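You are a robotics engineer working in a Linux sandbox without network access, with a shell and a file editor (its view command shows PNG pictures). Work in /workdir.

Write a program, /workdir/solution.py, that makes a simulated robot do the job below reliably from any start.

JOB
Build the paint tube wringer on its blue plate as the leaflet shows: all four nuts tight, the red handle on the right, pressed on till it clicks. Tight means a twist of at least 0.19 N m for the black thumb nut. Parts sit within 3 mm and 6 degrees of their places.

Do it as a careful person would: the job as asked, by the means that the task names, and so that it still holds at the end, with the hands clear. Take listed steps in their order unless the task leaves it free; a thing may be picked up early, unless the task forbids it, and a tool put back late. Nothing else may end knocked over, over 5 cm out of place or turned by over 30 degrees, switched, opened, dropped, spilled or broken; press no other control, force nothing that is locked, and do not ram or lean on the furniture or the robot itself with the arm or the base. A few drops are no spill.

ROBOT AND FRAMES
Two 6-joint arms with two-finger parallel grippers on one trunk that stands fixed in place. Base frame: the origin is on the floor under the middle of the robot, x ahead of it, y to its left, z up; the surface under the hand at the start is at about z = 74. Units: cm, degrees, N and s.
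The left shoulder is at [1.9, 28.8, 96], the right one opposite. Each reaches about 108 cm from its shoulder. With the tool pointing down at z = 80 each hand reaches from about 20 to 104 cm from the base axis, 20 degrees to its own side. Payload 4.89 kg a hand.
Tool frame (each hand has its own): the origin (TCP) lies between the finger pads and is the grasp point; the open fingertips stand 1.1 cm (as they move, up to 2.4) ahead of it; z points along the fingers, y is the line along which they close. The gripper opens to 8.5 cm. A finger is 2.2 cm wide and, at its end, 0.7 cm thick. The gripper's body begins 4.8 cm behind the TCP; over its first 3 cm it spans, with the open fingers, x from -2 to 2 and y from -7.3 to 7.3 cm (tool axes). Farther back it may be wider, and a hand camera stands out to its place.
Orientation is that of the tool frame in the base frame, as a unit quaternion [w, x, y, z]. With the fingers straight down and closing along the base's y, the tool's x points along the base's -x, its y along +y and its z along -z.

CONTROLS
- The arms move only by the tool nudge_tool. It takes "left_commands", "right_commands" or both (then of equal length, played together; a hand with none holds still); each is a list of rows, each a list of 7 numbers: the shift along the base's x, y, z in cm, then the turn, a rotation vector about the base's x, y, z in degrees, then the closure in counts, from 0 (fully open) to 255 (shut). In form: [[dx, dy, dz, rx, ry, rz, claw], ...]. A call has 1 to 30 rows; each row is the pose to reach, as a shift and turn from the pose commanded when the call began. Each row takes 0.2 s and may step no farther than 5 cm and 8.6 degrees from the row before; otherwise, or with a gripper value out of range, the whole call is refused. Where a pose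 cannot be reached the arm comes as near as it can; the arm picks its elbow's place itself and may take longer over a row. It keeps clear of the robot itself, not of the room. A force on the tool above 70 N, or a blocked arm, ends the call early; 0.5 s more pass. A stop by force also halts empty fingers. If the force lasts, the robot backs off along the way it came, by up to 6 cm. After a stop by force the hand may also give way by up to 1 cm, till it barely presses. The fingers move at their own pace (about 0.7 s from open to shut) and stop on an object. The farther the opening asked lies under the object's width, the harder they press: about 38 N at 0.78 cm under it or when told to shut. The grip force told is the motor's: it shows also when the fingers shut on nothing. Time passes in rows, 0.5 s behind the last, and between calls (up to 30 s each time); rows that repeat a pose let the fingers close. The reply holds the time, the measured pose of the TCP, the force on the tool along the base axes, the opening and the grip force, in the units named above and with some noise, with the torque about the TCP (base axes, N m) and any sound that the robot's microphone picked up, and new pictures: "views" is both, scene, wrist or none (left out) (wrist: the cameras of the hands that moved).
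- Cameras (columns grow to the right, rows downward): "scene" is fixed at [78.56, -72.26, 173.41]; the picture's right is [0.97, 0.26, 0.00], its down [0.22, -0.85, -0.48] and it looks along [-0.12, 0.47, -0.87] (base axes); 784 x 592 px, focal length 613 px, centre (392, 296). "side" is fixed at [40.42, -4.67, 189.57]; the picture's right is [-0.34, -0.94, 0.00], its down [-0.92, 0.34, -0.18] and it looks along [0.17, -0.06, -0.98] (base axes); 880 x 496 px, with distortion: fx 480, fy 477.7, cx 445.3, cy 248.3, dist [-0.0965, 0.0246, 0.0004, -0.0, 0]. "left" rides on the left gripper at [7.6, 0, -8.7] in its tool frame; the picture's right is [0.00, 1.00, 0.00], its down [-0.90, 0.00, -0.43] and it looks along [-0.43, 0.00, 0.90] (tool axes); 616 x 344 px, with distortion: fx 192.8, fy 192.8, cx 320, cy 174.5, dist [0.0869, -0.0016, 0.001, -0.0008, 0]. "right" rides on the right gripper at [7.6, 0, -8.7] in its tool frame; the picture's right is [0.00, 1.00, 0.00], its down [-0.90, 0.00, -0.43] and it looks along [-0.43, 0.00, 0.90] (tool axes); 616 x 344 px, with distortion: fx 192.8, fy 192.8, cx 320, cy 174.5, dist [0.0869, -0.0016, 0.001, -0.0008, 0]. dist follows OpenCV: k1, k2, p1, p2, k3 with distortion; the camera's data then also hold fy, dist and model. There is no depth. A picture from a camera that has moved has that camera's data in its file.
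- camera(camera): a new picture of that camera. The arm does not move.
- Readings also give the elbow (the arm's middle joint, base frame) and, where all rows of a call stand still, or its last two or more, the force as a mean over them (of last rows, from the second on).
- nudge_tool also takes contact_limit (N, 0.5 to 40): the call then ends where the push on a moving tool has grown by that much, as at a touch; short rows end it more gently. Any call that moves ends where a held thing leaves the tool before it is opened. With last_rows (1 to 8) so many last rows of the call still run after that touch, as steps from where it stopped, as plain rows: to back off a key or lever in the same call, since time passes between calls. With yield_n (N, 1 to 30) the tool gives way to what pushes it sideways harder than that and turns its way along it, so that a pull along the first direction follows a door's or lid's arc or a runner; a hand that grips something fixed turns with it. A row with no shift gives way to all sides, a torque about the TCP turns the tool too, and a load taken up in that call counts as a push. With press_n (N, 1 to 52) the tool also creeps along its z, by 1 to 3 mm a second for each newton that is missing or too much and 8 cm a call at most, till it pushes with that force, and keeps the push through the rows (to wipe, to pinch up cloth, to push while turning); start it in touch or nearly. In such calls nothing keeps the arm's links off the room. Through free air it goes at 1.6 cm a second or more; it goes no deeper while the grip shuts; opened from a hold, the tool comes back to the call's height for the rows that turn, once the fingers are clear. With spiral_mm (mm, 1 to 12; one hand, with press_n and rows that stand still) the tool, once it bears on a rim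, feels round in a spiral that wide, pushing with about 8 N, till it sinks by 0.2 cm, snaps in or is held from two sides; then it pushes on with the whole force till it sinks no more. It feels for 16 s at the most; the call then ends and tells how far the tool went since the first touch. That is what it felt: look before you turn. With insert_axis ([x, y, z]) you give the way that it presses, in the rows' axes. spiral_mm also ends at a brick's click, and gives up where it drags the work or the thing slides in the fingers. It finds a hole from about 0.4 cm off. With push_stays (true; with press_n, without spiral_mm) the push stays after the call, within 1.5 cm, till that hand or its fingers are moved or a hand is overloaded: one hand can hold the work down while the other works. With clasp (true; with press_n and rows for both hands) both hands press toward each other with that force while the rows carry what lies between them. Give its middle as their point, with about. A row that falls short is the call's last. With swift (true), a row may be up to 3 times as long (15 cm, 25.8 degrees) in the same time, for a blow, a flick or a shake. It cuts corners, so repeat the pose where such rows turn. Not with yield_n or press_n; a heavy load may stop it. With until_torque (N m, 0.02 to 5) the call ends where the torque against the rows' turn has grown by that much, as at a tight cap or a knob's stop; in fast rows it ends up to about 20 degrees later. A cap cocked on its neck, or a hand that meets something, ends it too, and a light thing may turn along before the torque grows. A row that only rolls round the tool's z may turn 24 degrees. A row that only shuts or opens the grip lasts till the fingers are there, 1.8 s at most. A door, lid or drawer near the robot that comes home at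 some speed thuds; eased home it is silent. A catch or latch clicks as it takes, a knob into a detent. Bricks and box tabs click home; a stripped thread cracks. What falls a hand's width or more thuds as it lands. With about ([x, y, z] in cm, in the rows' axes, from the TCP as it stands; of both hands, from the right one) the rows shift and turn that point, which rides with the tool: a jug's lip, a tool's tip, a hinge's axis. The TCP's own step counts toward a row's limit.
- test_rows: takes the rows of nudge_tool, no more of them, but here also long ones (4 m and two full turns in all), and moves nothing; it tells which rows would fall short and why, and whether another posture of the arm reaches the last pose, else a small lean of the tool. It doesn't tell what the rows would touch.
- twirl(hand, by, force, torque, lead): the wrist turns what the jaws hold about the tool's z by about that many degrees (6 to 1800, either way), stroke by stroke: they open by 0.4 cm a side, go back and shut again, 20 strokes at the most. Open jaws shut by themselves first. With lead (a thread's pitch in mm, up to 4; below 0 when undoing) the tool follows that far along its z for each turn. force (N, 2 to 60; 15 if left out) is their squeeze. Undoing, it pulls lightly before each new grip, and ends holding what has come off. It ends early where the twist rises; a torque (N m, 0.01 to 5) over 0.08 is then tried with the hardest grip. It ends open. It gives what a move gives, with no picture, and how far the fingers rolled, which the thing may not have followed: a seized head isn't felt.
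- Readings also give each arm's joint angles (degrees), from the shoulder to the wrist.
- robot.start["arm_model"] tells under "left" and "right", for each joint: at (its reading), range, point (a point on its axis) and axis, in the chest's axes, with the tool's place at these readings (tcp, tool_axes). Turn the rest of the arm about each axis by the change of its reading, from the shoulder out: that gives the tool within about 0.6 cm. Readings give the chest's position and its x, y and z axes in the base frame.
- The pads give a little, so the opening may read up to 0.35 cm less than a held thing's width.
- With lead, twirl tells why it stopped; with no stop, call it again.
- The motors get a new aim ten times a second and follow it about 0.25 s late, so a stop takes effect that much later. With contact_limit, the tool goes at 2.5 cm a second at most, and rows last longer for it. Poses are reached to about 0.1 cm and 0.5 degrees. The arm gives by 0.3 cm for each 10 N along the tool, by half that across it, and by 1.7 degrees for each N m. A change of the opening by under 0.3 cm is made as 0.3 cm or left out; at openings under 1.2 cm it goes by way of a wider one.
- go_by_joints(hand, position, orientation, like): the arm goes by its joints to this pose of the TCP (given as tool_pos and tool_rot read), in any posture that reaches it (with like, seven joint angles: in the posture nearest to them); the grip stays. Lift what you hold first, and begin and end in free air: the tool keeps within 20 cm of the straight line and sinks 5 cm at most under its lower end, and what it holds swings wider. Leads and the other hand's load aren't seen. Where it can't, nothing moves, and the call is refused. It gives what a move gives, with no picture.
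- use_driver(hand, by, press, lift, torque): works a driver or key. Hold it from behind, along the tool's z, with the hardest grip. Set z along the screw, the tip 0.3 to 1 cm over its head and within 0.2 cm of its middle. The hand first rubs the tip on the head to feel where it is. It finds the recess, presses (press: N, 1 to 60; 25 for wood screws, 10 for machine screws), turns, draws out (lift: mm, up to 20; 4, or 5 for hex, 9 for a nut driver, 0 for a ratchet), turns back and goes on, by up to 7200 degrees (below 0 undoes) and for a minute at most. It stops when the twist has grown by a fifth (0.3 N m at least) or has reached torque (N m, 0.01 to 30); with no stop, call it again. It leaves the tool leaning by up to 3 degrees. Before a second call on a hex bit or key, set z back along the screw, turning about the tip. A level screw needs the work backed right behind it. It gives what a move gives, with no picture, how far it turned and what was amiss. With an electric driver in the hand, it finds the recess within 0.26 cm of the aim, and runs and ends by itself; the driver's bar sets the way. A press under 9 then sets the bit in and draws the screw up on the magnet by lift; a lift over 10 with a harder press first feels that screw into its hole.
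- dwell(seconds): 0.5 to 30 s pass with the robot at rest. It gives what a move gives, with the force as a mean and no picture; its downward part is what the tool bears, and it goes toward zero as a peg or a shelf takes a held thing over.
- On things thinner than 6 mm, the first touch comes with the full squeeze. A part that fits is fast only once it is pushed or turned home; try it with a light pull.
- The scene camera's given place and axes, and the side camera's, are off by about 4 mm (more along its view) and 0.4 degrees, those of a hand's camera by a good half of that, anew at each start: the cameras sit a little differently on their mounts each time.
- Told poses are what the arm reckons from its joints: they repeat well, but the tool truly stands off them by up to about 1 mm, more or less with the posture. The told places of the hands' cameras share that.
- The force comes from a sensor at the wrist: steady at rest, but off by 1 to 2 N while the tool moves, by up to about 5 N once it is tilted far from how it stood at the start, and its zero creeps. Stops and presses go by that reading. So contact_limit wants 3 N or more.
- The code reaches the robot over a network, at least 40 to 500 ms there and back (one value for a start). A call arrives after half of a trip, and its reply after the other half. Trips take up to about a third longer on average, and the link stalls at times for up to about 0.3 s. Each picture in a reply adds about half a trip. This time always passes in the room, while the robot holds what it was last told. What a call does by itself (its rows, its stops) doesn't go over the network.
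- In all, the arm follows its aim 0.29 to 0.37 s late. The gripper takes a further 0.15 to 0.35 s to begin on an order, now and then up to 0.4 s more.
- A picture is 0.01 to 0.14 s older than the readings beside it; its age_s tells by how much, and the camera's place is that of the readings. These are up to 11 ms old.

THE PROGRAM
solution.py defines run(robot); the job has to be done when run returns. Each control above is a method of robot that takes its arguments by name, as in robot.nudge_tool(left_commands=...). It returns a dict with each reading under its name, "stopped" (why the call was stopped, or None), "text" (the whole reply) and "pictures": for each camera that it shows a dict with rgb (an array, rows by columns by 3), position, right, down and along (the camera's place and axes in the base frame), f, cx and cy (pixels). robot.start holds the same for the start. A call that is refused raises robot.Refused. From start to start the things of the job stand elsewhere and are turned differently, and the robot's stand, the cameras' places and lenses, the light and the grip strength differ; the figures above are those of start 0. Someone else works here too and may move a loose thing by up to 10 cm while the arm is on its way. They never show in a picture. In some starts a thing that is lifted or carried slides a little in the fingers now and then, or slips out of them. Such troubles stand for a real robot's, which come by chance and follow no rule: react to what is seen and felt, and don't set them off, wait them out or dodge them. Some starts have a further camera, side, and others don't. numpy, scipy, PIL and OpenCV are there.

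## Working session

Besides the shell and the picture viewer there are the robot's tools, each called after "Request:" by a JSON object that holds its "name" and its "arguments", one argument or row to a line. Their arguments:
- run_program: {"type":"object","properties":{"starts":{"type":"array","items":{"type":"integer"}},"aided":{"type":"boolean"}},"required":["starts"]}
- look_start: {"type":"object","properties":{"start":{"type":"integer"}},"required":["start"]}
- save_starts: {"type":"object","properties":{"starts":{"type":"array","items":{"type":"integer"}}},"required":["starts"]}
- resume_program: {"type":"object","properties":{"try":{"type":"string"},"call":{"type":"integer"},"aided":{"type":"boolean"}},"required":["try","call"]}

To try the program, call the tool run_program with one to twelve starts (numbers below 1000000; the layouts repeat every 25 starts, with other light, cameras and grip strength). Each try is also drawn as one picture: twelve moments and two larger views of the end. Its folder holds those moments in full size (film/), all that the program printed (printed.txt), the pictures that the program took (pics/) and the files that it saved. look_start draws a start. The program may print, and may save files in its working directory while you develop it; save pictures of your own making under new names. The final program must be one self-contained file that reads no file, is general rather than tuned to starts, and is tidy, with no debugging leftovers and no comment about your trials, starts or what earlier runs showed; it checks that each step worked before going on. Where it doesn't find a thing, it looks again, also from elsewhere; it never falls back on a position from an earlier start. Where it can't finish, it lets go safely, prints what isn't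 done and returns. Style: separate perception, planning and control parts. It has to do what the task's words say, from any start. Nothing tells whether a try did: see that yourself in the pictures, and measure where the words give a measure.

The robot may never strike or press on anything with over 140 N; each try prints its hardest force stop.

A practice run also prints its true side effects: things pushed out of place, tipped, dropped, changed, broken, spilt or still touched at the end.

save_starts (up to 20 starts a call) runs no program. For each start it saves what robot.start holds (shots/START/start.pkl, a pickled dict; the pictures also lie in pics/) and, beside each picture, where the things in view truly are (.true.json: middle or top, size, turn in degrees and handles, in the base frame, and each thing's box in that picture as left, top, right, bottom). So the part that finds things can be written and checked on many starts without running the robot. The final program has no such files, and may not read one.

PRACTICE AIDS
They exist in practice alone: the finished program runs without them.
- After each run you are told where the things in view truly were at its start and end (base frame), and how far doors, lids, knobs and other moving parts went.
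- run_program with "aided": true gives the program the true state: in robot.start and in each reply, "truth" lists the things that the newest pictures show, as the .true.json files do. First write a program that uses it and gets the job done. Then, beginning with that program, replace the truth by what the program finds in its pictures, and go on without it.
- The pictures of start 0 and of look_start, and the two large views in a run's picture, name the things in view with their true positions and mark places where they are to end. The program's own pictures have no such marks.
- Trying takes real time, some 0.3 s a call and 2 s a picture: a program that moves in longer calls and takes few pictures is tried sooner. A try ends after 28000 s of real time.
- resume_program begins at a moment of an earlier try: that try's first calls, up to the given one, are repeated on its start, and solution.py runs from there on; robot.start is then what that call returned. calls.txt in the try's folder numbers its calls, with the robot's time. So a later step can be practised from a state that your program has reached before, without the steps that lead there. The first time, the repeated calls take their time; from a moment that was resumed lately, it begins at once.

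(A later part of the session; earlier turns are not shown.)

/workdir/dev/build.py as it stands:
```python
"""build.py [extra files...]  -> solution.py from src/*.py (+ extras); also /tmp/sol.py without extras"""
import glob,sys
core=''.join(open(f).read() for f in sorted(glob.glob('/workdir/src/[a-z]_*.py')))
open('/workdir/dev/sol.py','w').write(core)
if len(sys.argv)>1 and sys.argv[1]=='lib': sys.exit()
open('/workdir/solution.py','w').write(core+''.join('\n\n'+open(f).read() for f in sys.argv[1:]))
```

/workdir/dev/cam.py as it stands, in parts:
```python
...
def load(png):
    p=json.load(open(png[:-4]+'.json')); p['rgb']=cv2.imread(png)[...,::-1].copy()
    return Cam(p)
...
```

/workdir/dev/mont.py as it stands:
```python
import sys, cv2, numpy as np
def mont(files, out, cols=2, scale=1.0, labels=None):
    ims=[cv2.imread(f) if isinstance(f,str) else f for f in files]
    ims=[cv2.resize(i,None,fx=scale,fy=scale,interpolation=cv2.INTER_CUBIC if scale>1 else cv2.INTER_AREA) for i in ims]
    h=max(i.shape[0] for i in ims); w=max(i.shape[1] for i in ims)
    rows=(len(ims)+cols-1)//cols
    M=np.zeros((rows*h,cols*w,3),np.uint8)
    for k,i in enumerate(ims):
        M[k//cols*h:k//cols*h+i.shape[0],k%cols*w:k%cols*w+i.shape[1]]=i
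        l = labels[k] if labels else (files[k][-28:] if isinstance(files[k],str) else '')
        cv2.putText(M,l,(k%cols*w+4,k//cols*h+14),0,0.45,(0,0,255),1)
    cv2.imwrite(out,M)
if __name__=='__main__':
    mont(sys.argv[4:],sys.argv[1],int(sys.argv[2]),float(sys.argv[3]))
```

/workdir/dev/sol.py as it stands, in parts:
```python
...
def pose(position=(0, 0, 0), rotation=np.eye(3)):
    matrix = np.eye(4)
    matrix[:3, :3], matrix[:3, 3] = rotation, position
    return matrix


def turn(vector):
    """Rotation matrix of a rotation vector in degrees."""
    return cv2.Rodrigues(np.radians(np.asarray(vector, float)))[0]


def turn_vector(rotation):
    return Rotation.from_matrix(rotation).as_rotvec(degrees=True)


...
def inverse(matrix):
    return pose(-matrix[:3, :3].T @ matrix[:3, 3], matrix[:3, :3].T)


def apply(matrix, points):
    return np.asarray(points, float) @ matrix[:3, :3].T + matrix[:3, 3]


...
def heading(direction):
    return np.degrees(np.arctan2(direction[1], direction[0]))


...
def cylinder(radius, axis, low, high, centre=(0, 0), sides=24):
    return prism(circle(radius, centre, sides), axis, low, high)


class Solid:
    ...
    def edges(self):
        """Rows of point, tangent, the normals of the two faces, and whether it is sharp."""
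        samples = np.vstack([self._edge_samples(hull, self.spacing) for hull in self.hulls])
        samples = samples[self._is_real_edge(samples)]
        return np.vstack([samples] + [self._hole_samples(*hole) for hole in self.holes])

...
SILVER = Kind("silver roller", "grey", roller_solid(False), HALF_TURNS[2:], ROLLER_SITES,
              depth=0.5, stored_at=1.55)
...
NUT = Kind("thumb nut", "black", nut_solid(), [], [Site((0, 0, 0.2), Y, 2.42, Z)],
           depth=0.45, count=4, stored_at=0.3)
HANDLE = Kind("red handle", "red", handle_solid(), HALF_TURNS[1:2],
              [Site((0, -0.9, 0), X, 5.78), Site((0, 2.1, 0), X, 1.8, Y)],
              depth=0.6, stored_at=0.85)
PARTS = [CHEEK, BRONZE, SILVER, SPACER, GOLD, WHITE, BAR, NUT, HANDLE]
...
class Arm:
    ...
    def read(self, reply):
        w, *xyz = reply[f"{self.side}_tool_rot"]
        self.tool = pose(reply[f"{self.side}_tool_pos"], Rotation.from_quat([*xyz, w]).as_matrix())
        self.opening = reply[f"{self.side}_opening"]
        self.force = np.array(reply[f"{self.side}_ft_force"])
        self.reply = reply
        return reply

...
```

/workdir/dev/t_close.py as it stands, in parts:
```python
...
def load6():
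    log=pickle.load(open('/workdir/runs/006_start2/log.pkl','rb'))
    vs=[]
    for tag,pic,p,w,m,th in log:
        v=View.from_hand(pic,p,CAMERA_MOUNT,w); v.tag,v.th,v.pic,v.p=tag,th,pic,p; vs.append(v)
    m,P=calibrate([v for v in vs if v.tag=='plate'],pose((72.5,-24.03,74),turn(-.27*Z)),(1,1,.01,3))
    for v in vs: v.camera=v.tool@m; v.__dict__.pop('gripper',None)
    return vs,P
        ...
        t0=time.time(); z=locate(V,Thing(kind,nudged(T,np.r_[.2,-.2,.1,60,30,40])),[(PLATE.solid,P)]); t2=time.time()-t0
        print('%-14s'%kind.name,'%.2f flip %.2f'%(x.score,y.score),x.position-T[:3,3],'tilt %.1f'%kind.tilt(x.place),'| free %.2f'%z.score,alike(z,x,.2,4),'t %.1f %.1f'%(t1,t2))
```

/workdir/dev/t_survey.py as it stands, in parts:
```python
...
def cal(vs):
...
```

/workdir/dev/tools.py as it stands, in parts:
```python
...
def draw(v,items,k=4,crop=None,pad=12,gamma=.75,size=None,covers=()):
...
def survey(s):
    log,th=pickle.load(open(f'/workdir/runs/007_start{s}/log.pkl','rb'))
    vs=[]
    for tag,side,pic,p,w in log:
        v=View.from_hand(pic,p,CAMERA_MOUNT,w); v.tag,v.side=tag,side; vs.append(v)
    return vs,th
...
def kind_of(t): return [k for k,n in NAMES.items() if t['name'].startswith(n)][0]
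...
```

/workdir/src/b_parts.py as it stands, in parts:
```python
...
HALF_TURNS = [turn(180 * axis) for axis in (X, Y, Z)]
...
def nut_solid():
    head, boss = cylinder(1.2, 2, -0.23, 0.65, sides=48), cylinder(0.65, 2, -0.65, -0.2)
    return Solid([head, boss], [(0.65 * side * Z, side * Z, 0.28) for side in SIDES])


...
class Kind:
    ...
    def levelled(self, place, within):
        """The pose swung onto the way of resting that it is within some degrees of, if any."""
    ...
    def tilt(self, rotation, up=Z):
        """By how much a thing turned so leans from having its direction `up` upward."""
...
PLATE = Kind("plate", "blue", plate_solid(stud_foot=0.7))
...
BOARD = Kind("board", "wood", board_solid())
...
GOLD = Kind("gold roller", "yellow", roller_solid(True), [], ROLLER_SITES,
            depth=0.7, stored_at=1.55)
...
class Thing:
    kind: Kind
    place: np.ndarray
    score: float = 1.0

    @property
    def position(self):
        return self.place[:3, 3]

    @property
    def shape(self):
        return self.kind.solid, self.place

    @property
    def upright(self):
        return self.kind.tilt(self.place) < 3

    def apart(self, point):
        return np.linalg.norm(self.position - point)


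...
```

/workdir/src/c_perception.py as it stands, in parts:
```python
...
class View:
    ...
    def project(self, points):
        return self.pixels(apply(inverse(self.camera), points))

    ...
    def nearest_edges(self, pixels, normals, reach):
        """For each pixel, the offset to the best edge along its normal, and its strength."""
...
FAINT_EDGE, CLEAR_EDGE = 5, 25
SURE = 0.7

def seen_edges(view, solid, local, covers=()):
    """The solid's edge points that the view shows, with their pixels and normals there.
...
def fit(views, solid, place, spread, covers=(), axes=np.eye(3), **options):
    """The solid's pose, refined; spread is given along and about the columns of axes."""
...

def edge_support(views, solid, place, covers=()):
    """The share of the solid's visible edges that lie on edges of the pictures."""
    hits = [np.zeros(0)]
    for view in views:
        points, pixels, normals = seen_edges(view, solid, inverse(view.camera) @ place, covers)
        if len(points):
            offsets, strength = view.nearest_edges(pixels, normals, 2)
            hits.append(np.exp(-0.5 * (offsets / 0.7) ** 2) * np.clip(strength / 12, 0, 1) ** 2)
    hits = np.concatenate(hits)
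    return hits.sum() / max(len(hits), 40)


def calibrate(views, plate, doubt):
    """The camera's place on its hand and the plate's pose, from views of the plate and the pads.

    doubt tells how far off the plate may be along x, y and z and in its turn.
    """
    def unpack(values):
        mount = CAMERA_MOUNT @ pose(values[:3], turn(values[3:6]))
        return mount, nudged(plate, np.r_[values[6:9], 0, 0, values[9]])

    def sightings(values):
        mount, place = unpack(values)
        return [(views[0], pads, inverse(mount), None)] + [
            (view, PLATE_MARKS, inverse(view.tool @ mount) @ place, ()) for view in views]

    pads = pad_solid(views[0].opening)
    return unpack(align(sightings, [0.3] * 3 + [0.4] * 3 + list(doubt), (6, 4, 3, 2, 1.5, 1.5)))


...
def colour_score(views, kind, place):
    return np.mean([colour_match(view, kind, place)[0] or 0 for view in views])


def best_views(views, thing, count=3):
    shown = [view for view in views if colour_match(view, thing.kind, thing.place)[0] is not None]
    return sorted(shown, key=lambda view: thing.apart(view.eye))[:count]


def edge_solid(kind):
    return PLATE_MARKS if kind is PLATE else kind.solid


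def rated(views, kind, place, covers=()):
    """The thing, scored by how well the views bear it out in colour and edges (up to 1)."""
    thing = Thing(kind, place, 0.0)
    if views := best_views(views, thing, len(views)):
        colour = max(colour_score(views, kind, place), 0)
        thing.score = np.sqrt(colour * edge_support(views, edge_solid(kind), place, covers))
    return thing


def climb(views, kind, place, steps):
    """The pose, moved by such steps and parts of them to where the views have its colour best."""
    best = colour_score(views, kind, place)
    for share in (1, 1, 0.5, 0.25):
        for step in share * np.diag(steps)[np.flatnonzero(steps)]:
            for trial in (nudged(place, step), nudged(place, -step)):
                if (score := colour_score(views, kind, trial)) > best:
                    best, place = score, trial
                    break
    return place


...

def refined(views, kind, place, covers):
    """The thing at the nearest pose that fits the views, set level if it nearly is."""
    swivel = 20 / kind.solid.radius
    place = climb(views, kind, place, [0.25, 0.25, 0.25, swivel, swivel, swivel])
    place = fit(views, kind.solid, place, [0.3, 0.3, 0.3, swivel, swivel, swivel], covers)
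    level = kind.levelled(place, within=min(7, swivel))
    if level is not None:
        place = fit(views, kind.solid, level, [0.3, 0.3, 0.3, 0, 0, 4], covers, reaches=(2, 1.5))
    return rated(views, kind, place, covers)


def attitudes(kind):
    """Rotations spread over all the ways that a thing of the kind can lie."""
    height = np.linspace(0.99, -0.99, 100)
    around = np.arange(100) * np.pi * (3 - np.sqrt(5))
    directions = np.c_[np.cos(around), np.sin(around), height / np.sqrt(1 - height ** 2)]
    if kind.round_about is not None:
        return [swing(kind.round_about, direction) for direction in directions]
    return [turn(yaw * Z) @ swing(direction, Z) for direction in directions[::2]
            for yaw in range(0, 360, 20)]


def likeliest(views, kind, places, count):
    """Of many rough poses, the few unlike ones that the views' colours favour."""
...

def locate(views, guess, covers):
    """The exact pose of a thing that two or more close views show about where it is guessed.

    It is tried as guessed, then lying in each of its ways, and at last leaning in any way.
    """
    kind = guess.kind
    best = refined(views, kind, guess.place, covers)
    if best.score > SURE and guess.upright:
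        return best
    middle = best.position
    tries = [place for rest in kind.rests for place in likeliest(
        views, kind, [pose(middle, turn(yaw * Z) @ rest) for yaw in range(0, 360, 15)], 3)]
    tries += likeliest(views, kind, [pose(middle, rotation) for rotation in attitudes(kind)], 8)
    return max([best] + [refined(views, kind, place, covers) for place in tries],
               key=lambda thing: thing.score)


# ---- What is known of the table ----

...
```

```bash
cd /workdir && cat > /tmp/t.py <<'E'
import sys; sys.path.insert(0,'/workdir/dev')
from tools import *
from t_close import load6
vs,P=load6(); ims=[]; seen={}
for i,v in enumerate(vs):
    if v.tag.startswith('pre ') and v.tag[4:] in ('bronze block','white block','thumb nut','black spacer'):
        kind=[k for k in PARTS if k.name==v.tag[4:]][0]; V=vs[i-2:i]; seen[kind]=seen.get(kind,0)+1
        if kind is not NUT and seen[kind]>1 or kind is NUT and seen[kind] in (1,3): continue
        c=apply(v.tool,(0,0,2)); t=min((t for t in v.th if kind_of(t) is kind),key=lambda t:np.linalg.norm(t['centre']-c)); T=pose(t['centre'],turn((t['yaw']+90)*Z))
        T=fit(V,kind.solid,T,[.3,.3,.3,0,0,4]); print(kind.name,t['tilt'],rated(V,kind,T).score,T[:3,3]-t['centre'])
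        for w in V:
            a=w.project(apply(T,kind.solid.corners)); crop=[*(a.min(0)-8).astype(int),*(a.max(0)+8).astype(int)]
            ims+= [draw(w,[],crop=crop,size=260,gamma=.5),draw(w,[(kind.solid,T)],crop=crop,size=260,gamma=.5)]
mont(ims,'/tmp/a.png',4)
E
python /tmp/t.py
```

```text
bronze block 0 0.7976735399975405 [-0.052 -0.038  0.123]
black spacer 0 0.8684706704923226 [ 0.029 -0.019  0.152]
white block 0 0.833872686518137 [-0.041  0.023  0.086]
thumb nut 0 0.763946297242676 [ 0.013 -0.04   0.116]
thumb nut 0 0.7790322926117431 [0.04  0.005 0.09 ]
```

View /tmp/a.png

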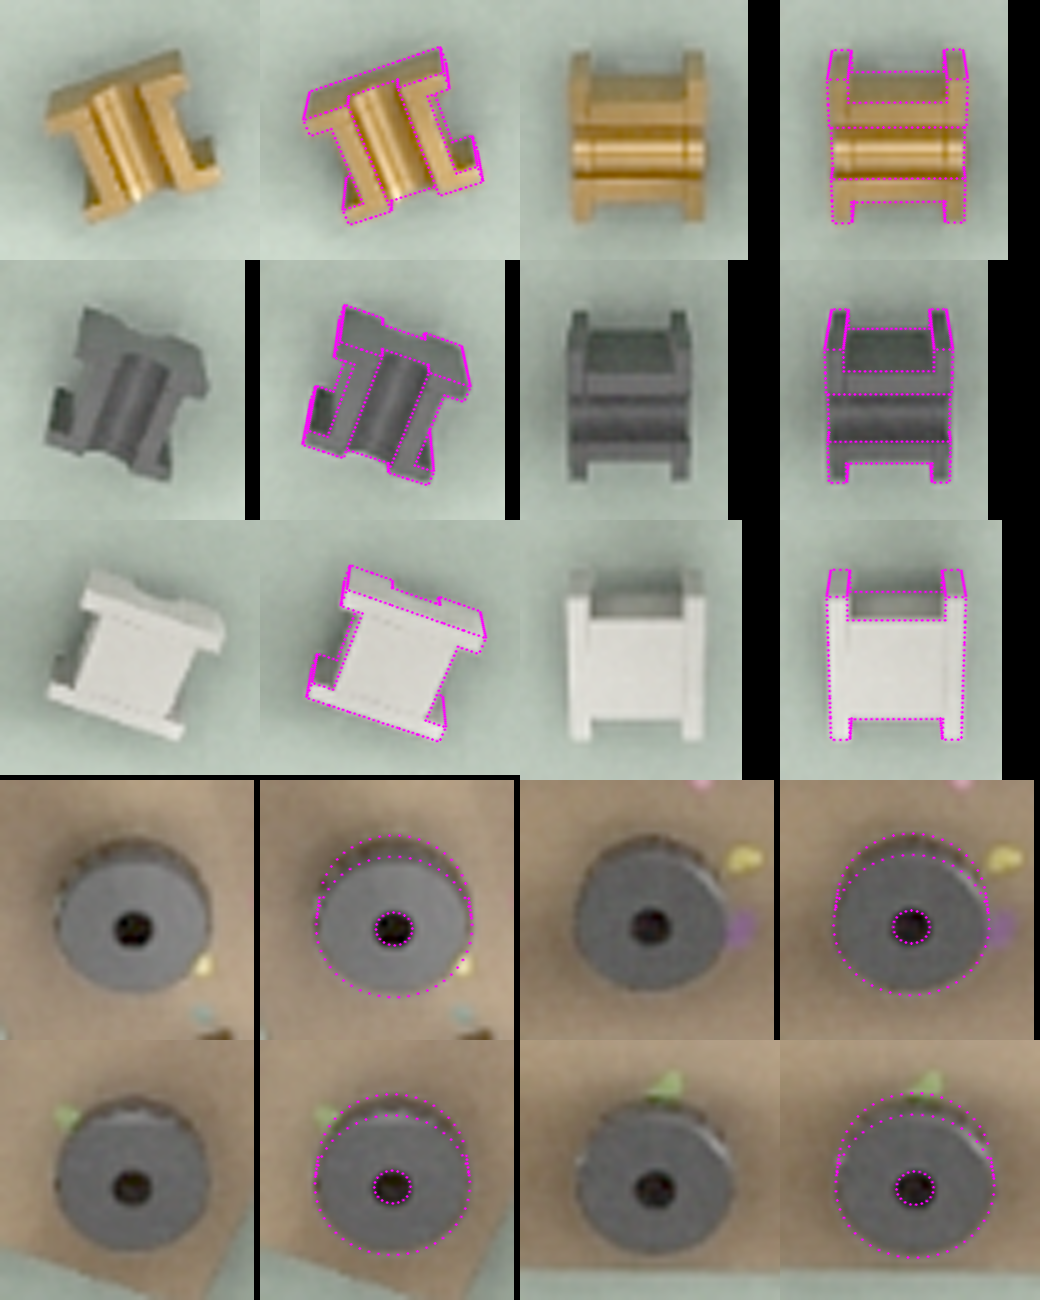

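```bash
cd /workdir && python - <<'E'
p='src/c_perception.py'; s=open(p).read()
a=s.index('def edge_support('); b=s.index('def calibrate(')
s=s[:a]+'''def edge_hits(views, solid, place, covers=()):
    """For each visible point of the solid's edges, how well it lies on an edge of the picture."""
    hits = [np.zeros(0)]
    for view in views:
        points, pixels, normals = seen_edges(view, solid, inverse(view.camera) @ place, covers)
        if len(points):
            offsets, strength = view.nearest_edges(pixels, normals, 2)
            hits.append(np.exp(-0.5 * (offsets / 0.7) ** 2) * np.clip(strength / 12, 0, 1) ** 2)
    return np.concatenate(hits)


'''+s[b:]
a=s.index('def rated('); b=s.index('def climb(')
s=s[:a]+'''def rated(views, kind, place, covers=()):
    """The thing, scored by how well the views bear it out in colour and edges."""
    views = best_views(views, Thing(kind, place), len(views))
    if not views:
        return Thing(kind, place, 0.0, 0.0)
    colour = max(colour_score(views, kind, place), 0)
    hits = edge_hits(views, edge_solid(kind), place, covers)
    return Thing(kind, place, np.sqrt(colour * hits.sum() / max(len(hits), 40)),
                 np.sqrt(colour) * (hits - 0.35).sum())


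'''+s[b:]
a=s.index('def refined('); b=s.index('def attitudes(')
s=s[:a]+'''def refined(views, kind, place, covers):
    """The thing at the nearest pose that fits the views; level, unless it clearly leans."""
    def fitted(start, lean):
        start = climb(views, kind, start, [0.25, 0.25, 0.25, lean, lean, swivel])
        place = fit(views, kind.solid, start, [0.3, 0.3, 0.3, lean, lean, swivel], covers)
        return rated(views, kind, place, covers)

    swivel = min(20 / kind.solid.radius, 8)
    level = kind.levelled(place, within=3)
    leaning = fitted(place, swivel)
    if level is None:
        level = kind.levelled(leaning.place, within=1.5 * swivel)
    if level is None:
        return leaning
    level = fitted(level, 0)
    return leaning if leaning.evidence > 1.1 * level.evidence else level


'''+s[b:]
s=s.replace('''    if best.score > SURE and guess.upright:
        return best
    middle = best.position
''','''    if best.score > SURE and best.upright:
        other_way = best.place @ pose(rotation=HALF_TURNS[2 if kind is GOLD else 1])
        return max(best, refined(views, kind, other_way, covers), key=lambda thing: thing.evidence)
    middle = best.position
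''').replace('''               key=lambda thing: thing.score)


# ---- What''','''               key=lambda thing: thing.evidence)


# ---- What''').replace("SURE = 0.7","SURE = 0.65")
open(p,'w').write(s)
p='src/b_parts.py'; s=open(p).read()
s=s.replace("    score: float = 1.0\n","    score: float = 1.0  # how well the pictures bear it out, up to 1\n    evidence: float = 0.0  # how much of them it explains, to compare its poses by\n")
s=s.replace("cylinder(1.2, 2, -0.23, 0.65, sides=48)","cylinder(1.16, 2, -0.23, 0.65, sides=48)")
open(p,'w').write(s)
E
python dev/build.py lib; sed -i "s/'%.2f flip %.2f'%(x.score,y.score)/'%.2f flip %.2f ev %.0f %.0f'%(x.score,y.score,x.evidence,y.evidence)/" dev/t_close.py
cat > dev/t_lean.py <<'E'
import sys; sys.path.insert(0,'/workdir/dev')
from tools import *
from t_survey import cal
for s in (25,28,30,32,40,44):
    vs,th=survey(s); P=cal(vs); L=[v for v in vs if v.tag=='lean']
    K={k.name:k for k in PARTS+[BOARD,PLATE]}
    S=[Thing(K[n],p,sc) for n,p,sc in pickle.load(open(f'/tmp/spotb{s}.pkl','rb'))]
    for t in th:
        if 'nut' in t['name'] and t['tilt']>3:
            g=min((x for x in S if x.kind is NUT),key=lambda x:x.apart(t['centre']))
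            for idx in ((0,1,2),(0,1),(1,2),(0,2)):
                t0=time.time(); x=locate([L[i] for i in idx],g,[S[0].shape])
                print('L',s,idx,'true tilt',t['tilt'],'got %.1f'%NUT.tilt(x.place),'dir %.0f'%heading(x.place[:3,2]),x.position-t['centre'],'%.2f ev %.0f t%.1f'%(x.score,x.evidence,time.time()-t0))
E
python dev/t_close.py > /tmp/o1 2>&1 & python dev/t_lean.py 2>&1 | grep -v '^\[\|^plates'; wait; cat /tmp/o1
```

```text
L 25 (0, 1, 2) true tilt 46 got 47.4 dir 1 [-0.046  0.14   0.025] 0.74 ev 113 t1.7
L 25 (0, 1) true tilt 46 got 47.1 dir 2 [-0.03   0.144  0.002] 0.73 ev 76 t1.2
L 25 (1, 2) true tilt 46 got 47.1 dir 1 [-0.062  0.147  0.044] 0.76 ev 79 t1.1
L 25 (0, 2) true tilt 46 got 48.5 dir 2 [-0.051  0.142  0.027] 0.76 ev 75 t1.2
L 28 (0, 1, 2) true tilt 55 got 56.5 dir -95 [-0.059  0.028  0.08 ] 0.72 ev 95 t1.6
L 28 (0, 1) true tilt 55 got 54.9 dir -96 [-0.047  0.038  0.032] 0.76 ev 69 t1.1
L 28 (1, 2) true tilt 55 got 56.2 dir -95 [-0.082  0.026  0.075] 0.70 ev 62 t1.0
L 28 (0, 2) true tilt 55 got 56.1 dir -95 [-0.048  0.02   0.09 ] 0.71 ev 63 t1.0
L 30 (0, 1, 2) true tilt 16 got 17.5 dir 150 [0.038 0.004 0.118] 0.80 ev 113 t1.7
L 30 (0, 1) true tilt 16 got 16.7 dir 143 [ 0.027 -0.028  0.158] 0.80 ev 78 t1.2
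L 30 (1, 2) true tilt 16 got 16.6 dir 171 [0.027 0.062 0.151] 0.82 ev 77 t1.1
L 30 (0, 2) true tilt 16 got 16.9 dir 148 [0.034 0.009 0.099] 0.82 ev 82 t1.1
L 30 (0, 1, 2) true tilt 46 got 109.3 dir -61 [ 0.129  0.047 -0.217] 0.66 ev 17 t1.7
L 30 (0, 1) true tilt 46 got 71.6 dir 118 [ 0.244 -0.283 -0.194] 0.71 ev 21 t1.2
L 30 (1, 2) true tilt 46 got 66.2 dir -179 [-0.066 -0.235 -0.463] 0.55 ev 8 t1.0
L 30 (0, 2) true tilt 46 got 109.3 dir -61 [ 0.129  0.047 -0.217] 0.66 ev 17 t1.1
L 32 (0, 1, 2) true tilt 17 got 20.0 dir -1 [-0.041 -0.012  0.074] 0.80 ev 117 t1.6
L 32 (0, 1) true tilt 17 got 164.1 dir 151 [ 0.072 -0.067  0.45 ] 0.65 ev 41 t0.2
L 32 (1, 2) true tilt 17 got 20.2 dir 0 [-0.056 -0.003  0.105] 0.81 ev 80 t1.1
L 32 (0, 2) true tilt 17 got 18.9 dir -3 [-0.041 -0.005  0.065] 0.79 ev 77 t1.1
L 40 (0, 1, 2) true tilt 48 got 49.5 dir -57 [-0.063  0.075  0.118] 0.78 ev 115 t1.7
L 40 (0, 1) true tilt 48 got 47.6 dir -55 [-0.07   0.073  0.096] 0.78 ev 75 t1.1
L 40 (1, 2) true tilt 48 got 49.2 dir -57 [-0.026  0.065  0.041] 0.75 ev 74 t1.2
L 40 (0, 2) true tilt 48 got 49.8 dir -58 [-0.058  0.079  0.133] 0.80 ev 84 t1.0
L 44 (0, 1, 2) true tilt 51 got 52.4 dir -98 [0.006 0.005 0.185] 0.73 ev 97 t1.8
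L 44 (0, 1) true tilt 51 got 51.9 dir -100 [0.025 0.012 0.145] 0.78 ev 72 t1.1
L 44 (1, 2) true tilt 51 got 52.4 dir -98 [0.    0.009 0.192] 0.71 ev 62 t1.1
L 44 (0, 2) true tilt 51 got 53.0 dir -99 [ 0.015 -0.009  0.199] 0.71 ev 60 t1.0
[ 72.5  -24.03  73.99   0.     0.    -0.26]
cheek          0.71 flip 0.62 ev 266 204 [-0.004  0.02   0.056] tilt 0.0 | free 0.71 True t 0.2 4.0
cheek          0.68 flip 0.60 ev 271 202 [0.032 0.053 0.066] tilt 0.0 | free 0.68 True t 0.2 4.0
bronze block   0.80 flip 0.78 ev 277 215 [-0.053 -0.038  0.125] tilt 0.0 | free 0.80 True t 0.2 3.1
bronze block   0.81 flip 0.78 ev 283 213 [-0.003 -0.012  0.155] tilt 0.0 | free 0.81 True t 0.1 3.1
silver roller  0.73 flip 0.73 ev 129 129 [ 0.082 -0.042 -0.055] tilt 0.0 | free 0.73 True t 0.2 1.6
black spacer   0.87 flip 0.87 ev 348 346 [ 0.029 -0.019  0.152] tilt 0.0 | free 0.87 True t 0.2 3.1
black spacer   0.86 flip 0.86 ev 328 328 [ 0.013 -0.018  0.137] tilt 0.0 | free 0.86 True t 0.1 3.2
gold roller    0.72 flip 0.65 ev 144 110 [ 0.087 -0.071 -0.079] tilt 0.0 | free 0.72 True t 0.4 2.9
white block    0.83 flip 0.73 ev 234 178 [-0.042  0.022  0.09 ] tilt 0.0 | free 0.83 True t 0.2 3.3
white block    0.83 flip 0.74 ev 236 186 [ 0.058 -0.036  0.081] tilt 0.0 | free 0.83 True t 0.2 3.0
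red bar        0.87 flip 0.87 ev 230 230 [-0.055  0.03   0.025] tilt 0.0 | free 0.87 True t 0.2 2.7
red bar        0.89 flip 0.89 ev 236 235 [0.018 0.025 0.046] tilt 0.0 | free 0.89 True t 0.2 2.6
thumb nut      0.84 flip 0.71 ev 82 47 [-0.038 -0.076  0.184] tilt 0.0 | free 0.84 True t 0.2 1.2
thumb nut      0.79 flip 0.65 ev 80 43 [-0.013 -0.056  0.165] tilt 0.0 | free 0.80 True t 0.1 1.2
thumb nut      0.86 flip 0.70 ev 89 48 [ 0.008 -0.057  0.151] tilt 0.0 | free 0.85 True t 0.1 0.2
thumb nut      0.78 flip 0.68 ev 77 54 [0.022 0.023 0.152] tilt 0.0 | free 0.79 True t 0.1 1.2
red handle     0.81 flip 0.81 ev 221 221 [ 0.022 -0.036 -0.022] tilt 0.0 | free 0.81 True t 0.2 2.4
```

```bash
cd /workdir && python - <<'E'
p='src/c_perception.py'; s=open(p).read()
a=s.index('def locate('); b=s.index('# ---- What is known')
s=s[:a]+'''def locate(views, guess, covers):
    """The exact pose of a thing that two close views show about where it is guessed.

    It is tried as guessed, lying in each of its ways, and leaning in any way.
    """
    kind = guess.kind
    first = refined(views, kind, guess.place, covers)
    middle = first.position
    tries = [place for rest in kind.rests for place in likeliest(
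        views, kind, [pose(middle, turn(yaw * Z) @ rest) for yaw in range(0, 360, 15)], 3)]
    tries += likeliest(views, kind, [pose(middle, rotation) for rotation in attitudes(kind)], 8)
    return max([first] + [refined(views, kind, place, covers) for place in tries],
               key=lambda thing: thing.evidence)


'''+s[b:]
s=s.replace("\nSURE = 0.65","")
open(p,'w').write(s)
E
python dev/build.py lib; cat > /tmp/t.py <<'E'
import sys; sys.path.insert(0,'/workdir/dev')
from tools import *
from t_close import load6
vs,P=load6()
for i,v in enumerate(vs):
    if v.tag.startswith('pre '):
        kind=[k for k in PARTS if k.name==v.tag[4:]][0]; V=vs[i-2:i]
        c=apply(v.tool,(0,0,2))
        if kind is HANDLE: T=pose((*c[:2],75.8)); T=max((T@pose(rotation=turn(y*Z))@pose((0,.9,0)) for y in range(-60,60,5)),key=lambda T:colour_score(V,kind,T))
        else:
            t=min((t for t in v.th if kind_of(t) is kind),key=lambda t:np.linalg.norm(t['centre']-c)); T=pose(t['centre'],turn((t['yaw']+90)*Z))
            if kind in (GOLD,SILVER): T=max((pose(t['centre'],turn(y*Z))@pose((0,.85*(kind is GOLD),0)) for y in range(-45,46,2)),key=lambda T:colour_score(V,kind,T))
        x=refined(V,kind,T,[(PLATE.solid,P)]); T3=fit(V+[v],kind.solid,x.place,[.3,.3,.3,0,0,4],reaches=(2,1.5))
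        h0=inverse(vs[i+1].tool)@T3; out=''
        for w in vs[i+1:i+4]:
            H=inverse(w.tool)@fit([w],kind.solid,w.tool@h0,[.3,.1,.3,.3,3,1],axes=w.tool[:3,:3],reaches=(3,2,1.5))
            d=H[:3,3]-h0[:3,3]; out+=' | %5.2f %5.2f %4.1f s%.2f'%(d[0],d[2],turn_vector(H[:3,:3]@h0[:3,:3].T)[1],edge_hits([w],kind.solid,w.tool@H).mean())
        print('%-13s'%kind.name,'3v-2v',(T3[:3,3]-x.position).round(2),'h0',h0[:2,3].round(2),out)
E
python /tmp/t.py
```

```text
cheek         3v-2v [-0.01  0.01  0.04] h0 [0.01 0.06]  | -0.08  0.08  0.2 s0.54 | -0.08  0.07 -0.1 s0.68 | -0.06  0.04 -0.6 s0.82
cheek         3v-2v [-0.01  0.01 -0.01] h0 [-0.01 -0.06]  | -0.03  0.04 -0.1 s0.71 | -0.04  0.06  0.1 s0.74 | -0.04  0.06 -0.3 s0.79
bronze block  3v-2v [-0. -0.  0.] h0 [-0.01 -0.02]  | -0.09  0.07 -2.3 s0.84 | -0.12  0.13 -2.0 s0.85 | -0.14  0.14 -2.6 s0.75
bronze block  3v-2v [ 0.    0.   -0.02] h0 [-0.06  0.  ]  | -0.09  0.10 -1.3 s0.86 | -0.10  0.10 -1.8 s0.86 | -0.09  0.09 -1.8 s0.75
silver roller 3v-2v [0.01 0.   0.01] h0 [-0.1   0.04]  |  0.01 -0.02 -0.9 s0.55 | -0.01 -0.01 -0.8 s0.56 |  0.05 -0.23  2.0 s0.72
black spacer  3v-2v [-0.    0.01  0.01] h0 [0.06 0.03]  | -0.10  0.13 -1.0 s0.76 | -0.11  0.14 -1.2 s0.76 | -0.08  0.10 -1.4 s0.75
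black spacer  3v-2v [ 0.01  0.   -0.03] h0 [-0.08 -0.04]  | -0.08  0.10 -0.4 s0.76 | -0.08  0.11 -0.5 s0.77 | -0.06  0.08 -0.4 s0.76
gold roller   3v-2v [ 0.01 -0.    0.03] h0 [-0.08 -0.07]  |  0.03 -0.03 -1.0 s0.52 | -0.04  0.08 -1.4 s0.57 |  0.09 -0.25  2.2 s0.62
white block   3v-2v [ 0.01  0.01 -0.01] h0 [-0.04  0.02]  | -0.11  0.14 -0.0 s0.68 | -0.08  0.10  0.9 s0.78 | -0.14  0.17  0.8 s0.91
white block   3v-2v [-0.01 -0.    0.  ] h0 [-0.05  0.07]  | -0.11  0.13 -0.9 s0.61 | -0.10  0.14 -0.2 s0.73 | -0.14  0.21  0.4 s0.90
red bar       3v-2v [-0.01 -0.02  0.09] h0 [0.02 0.04]  | -0.05  0.06  0.4 s0.88 | -0.16  0.20  0.5 s0.93 | -0.08  0.28  2.3 s0.94
red bar       3v-2v [-0.    0.    0.02] h0 [0. 0.]  | -0.06  0.08  1.0 s0.90 | -0.11  0.15  1.0 s0.93 | -0.15  0.20  1.3 s0.90
thumb nut     3v-2v [ 0.  0. -0.] h0 [0.05 0.02]  | -0.03  0.05  2.3 s0.84 | -0.04  0.06  2.4 s0.85 | -0.05  0.07  2.1 s0.82
thumb nut     3v-2v [-0. -0.  0.] h0 [ 0.08 -0.08]  | -0.07  0.05 -0.5 s0.76 | -0.09  0.06  0.6 s0.77 | -0.09  0.06  2.0 s0.82
thumb nut     3v-2v [-0.    0.    0.02] h0 [ 0.02 -0.01]  | -0.02  0.02  1.8 s0.82 | -0.00  0.01  2.0 s0.85 | -0.00 -0.01  1.3 s0.81
thumb nut     3v-2v [-0.  0. -0.] h0 [-0.02 -0.01]  | -0.02  0.04  0.2 s0.70 | -0.03  0.05  2.3 s0.84 | -0.04  0.05  1.6 s0.76
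red handle    3v-2v [-0.   -0.01 -0.02] h0 [ 0.85 -0.02]  | -0.02  0.00  1.0 s0.75 |  0.02 -0.05  1.2 s0.70 | -0.04  0.04  0.7 s0.70
```

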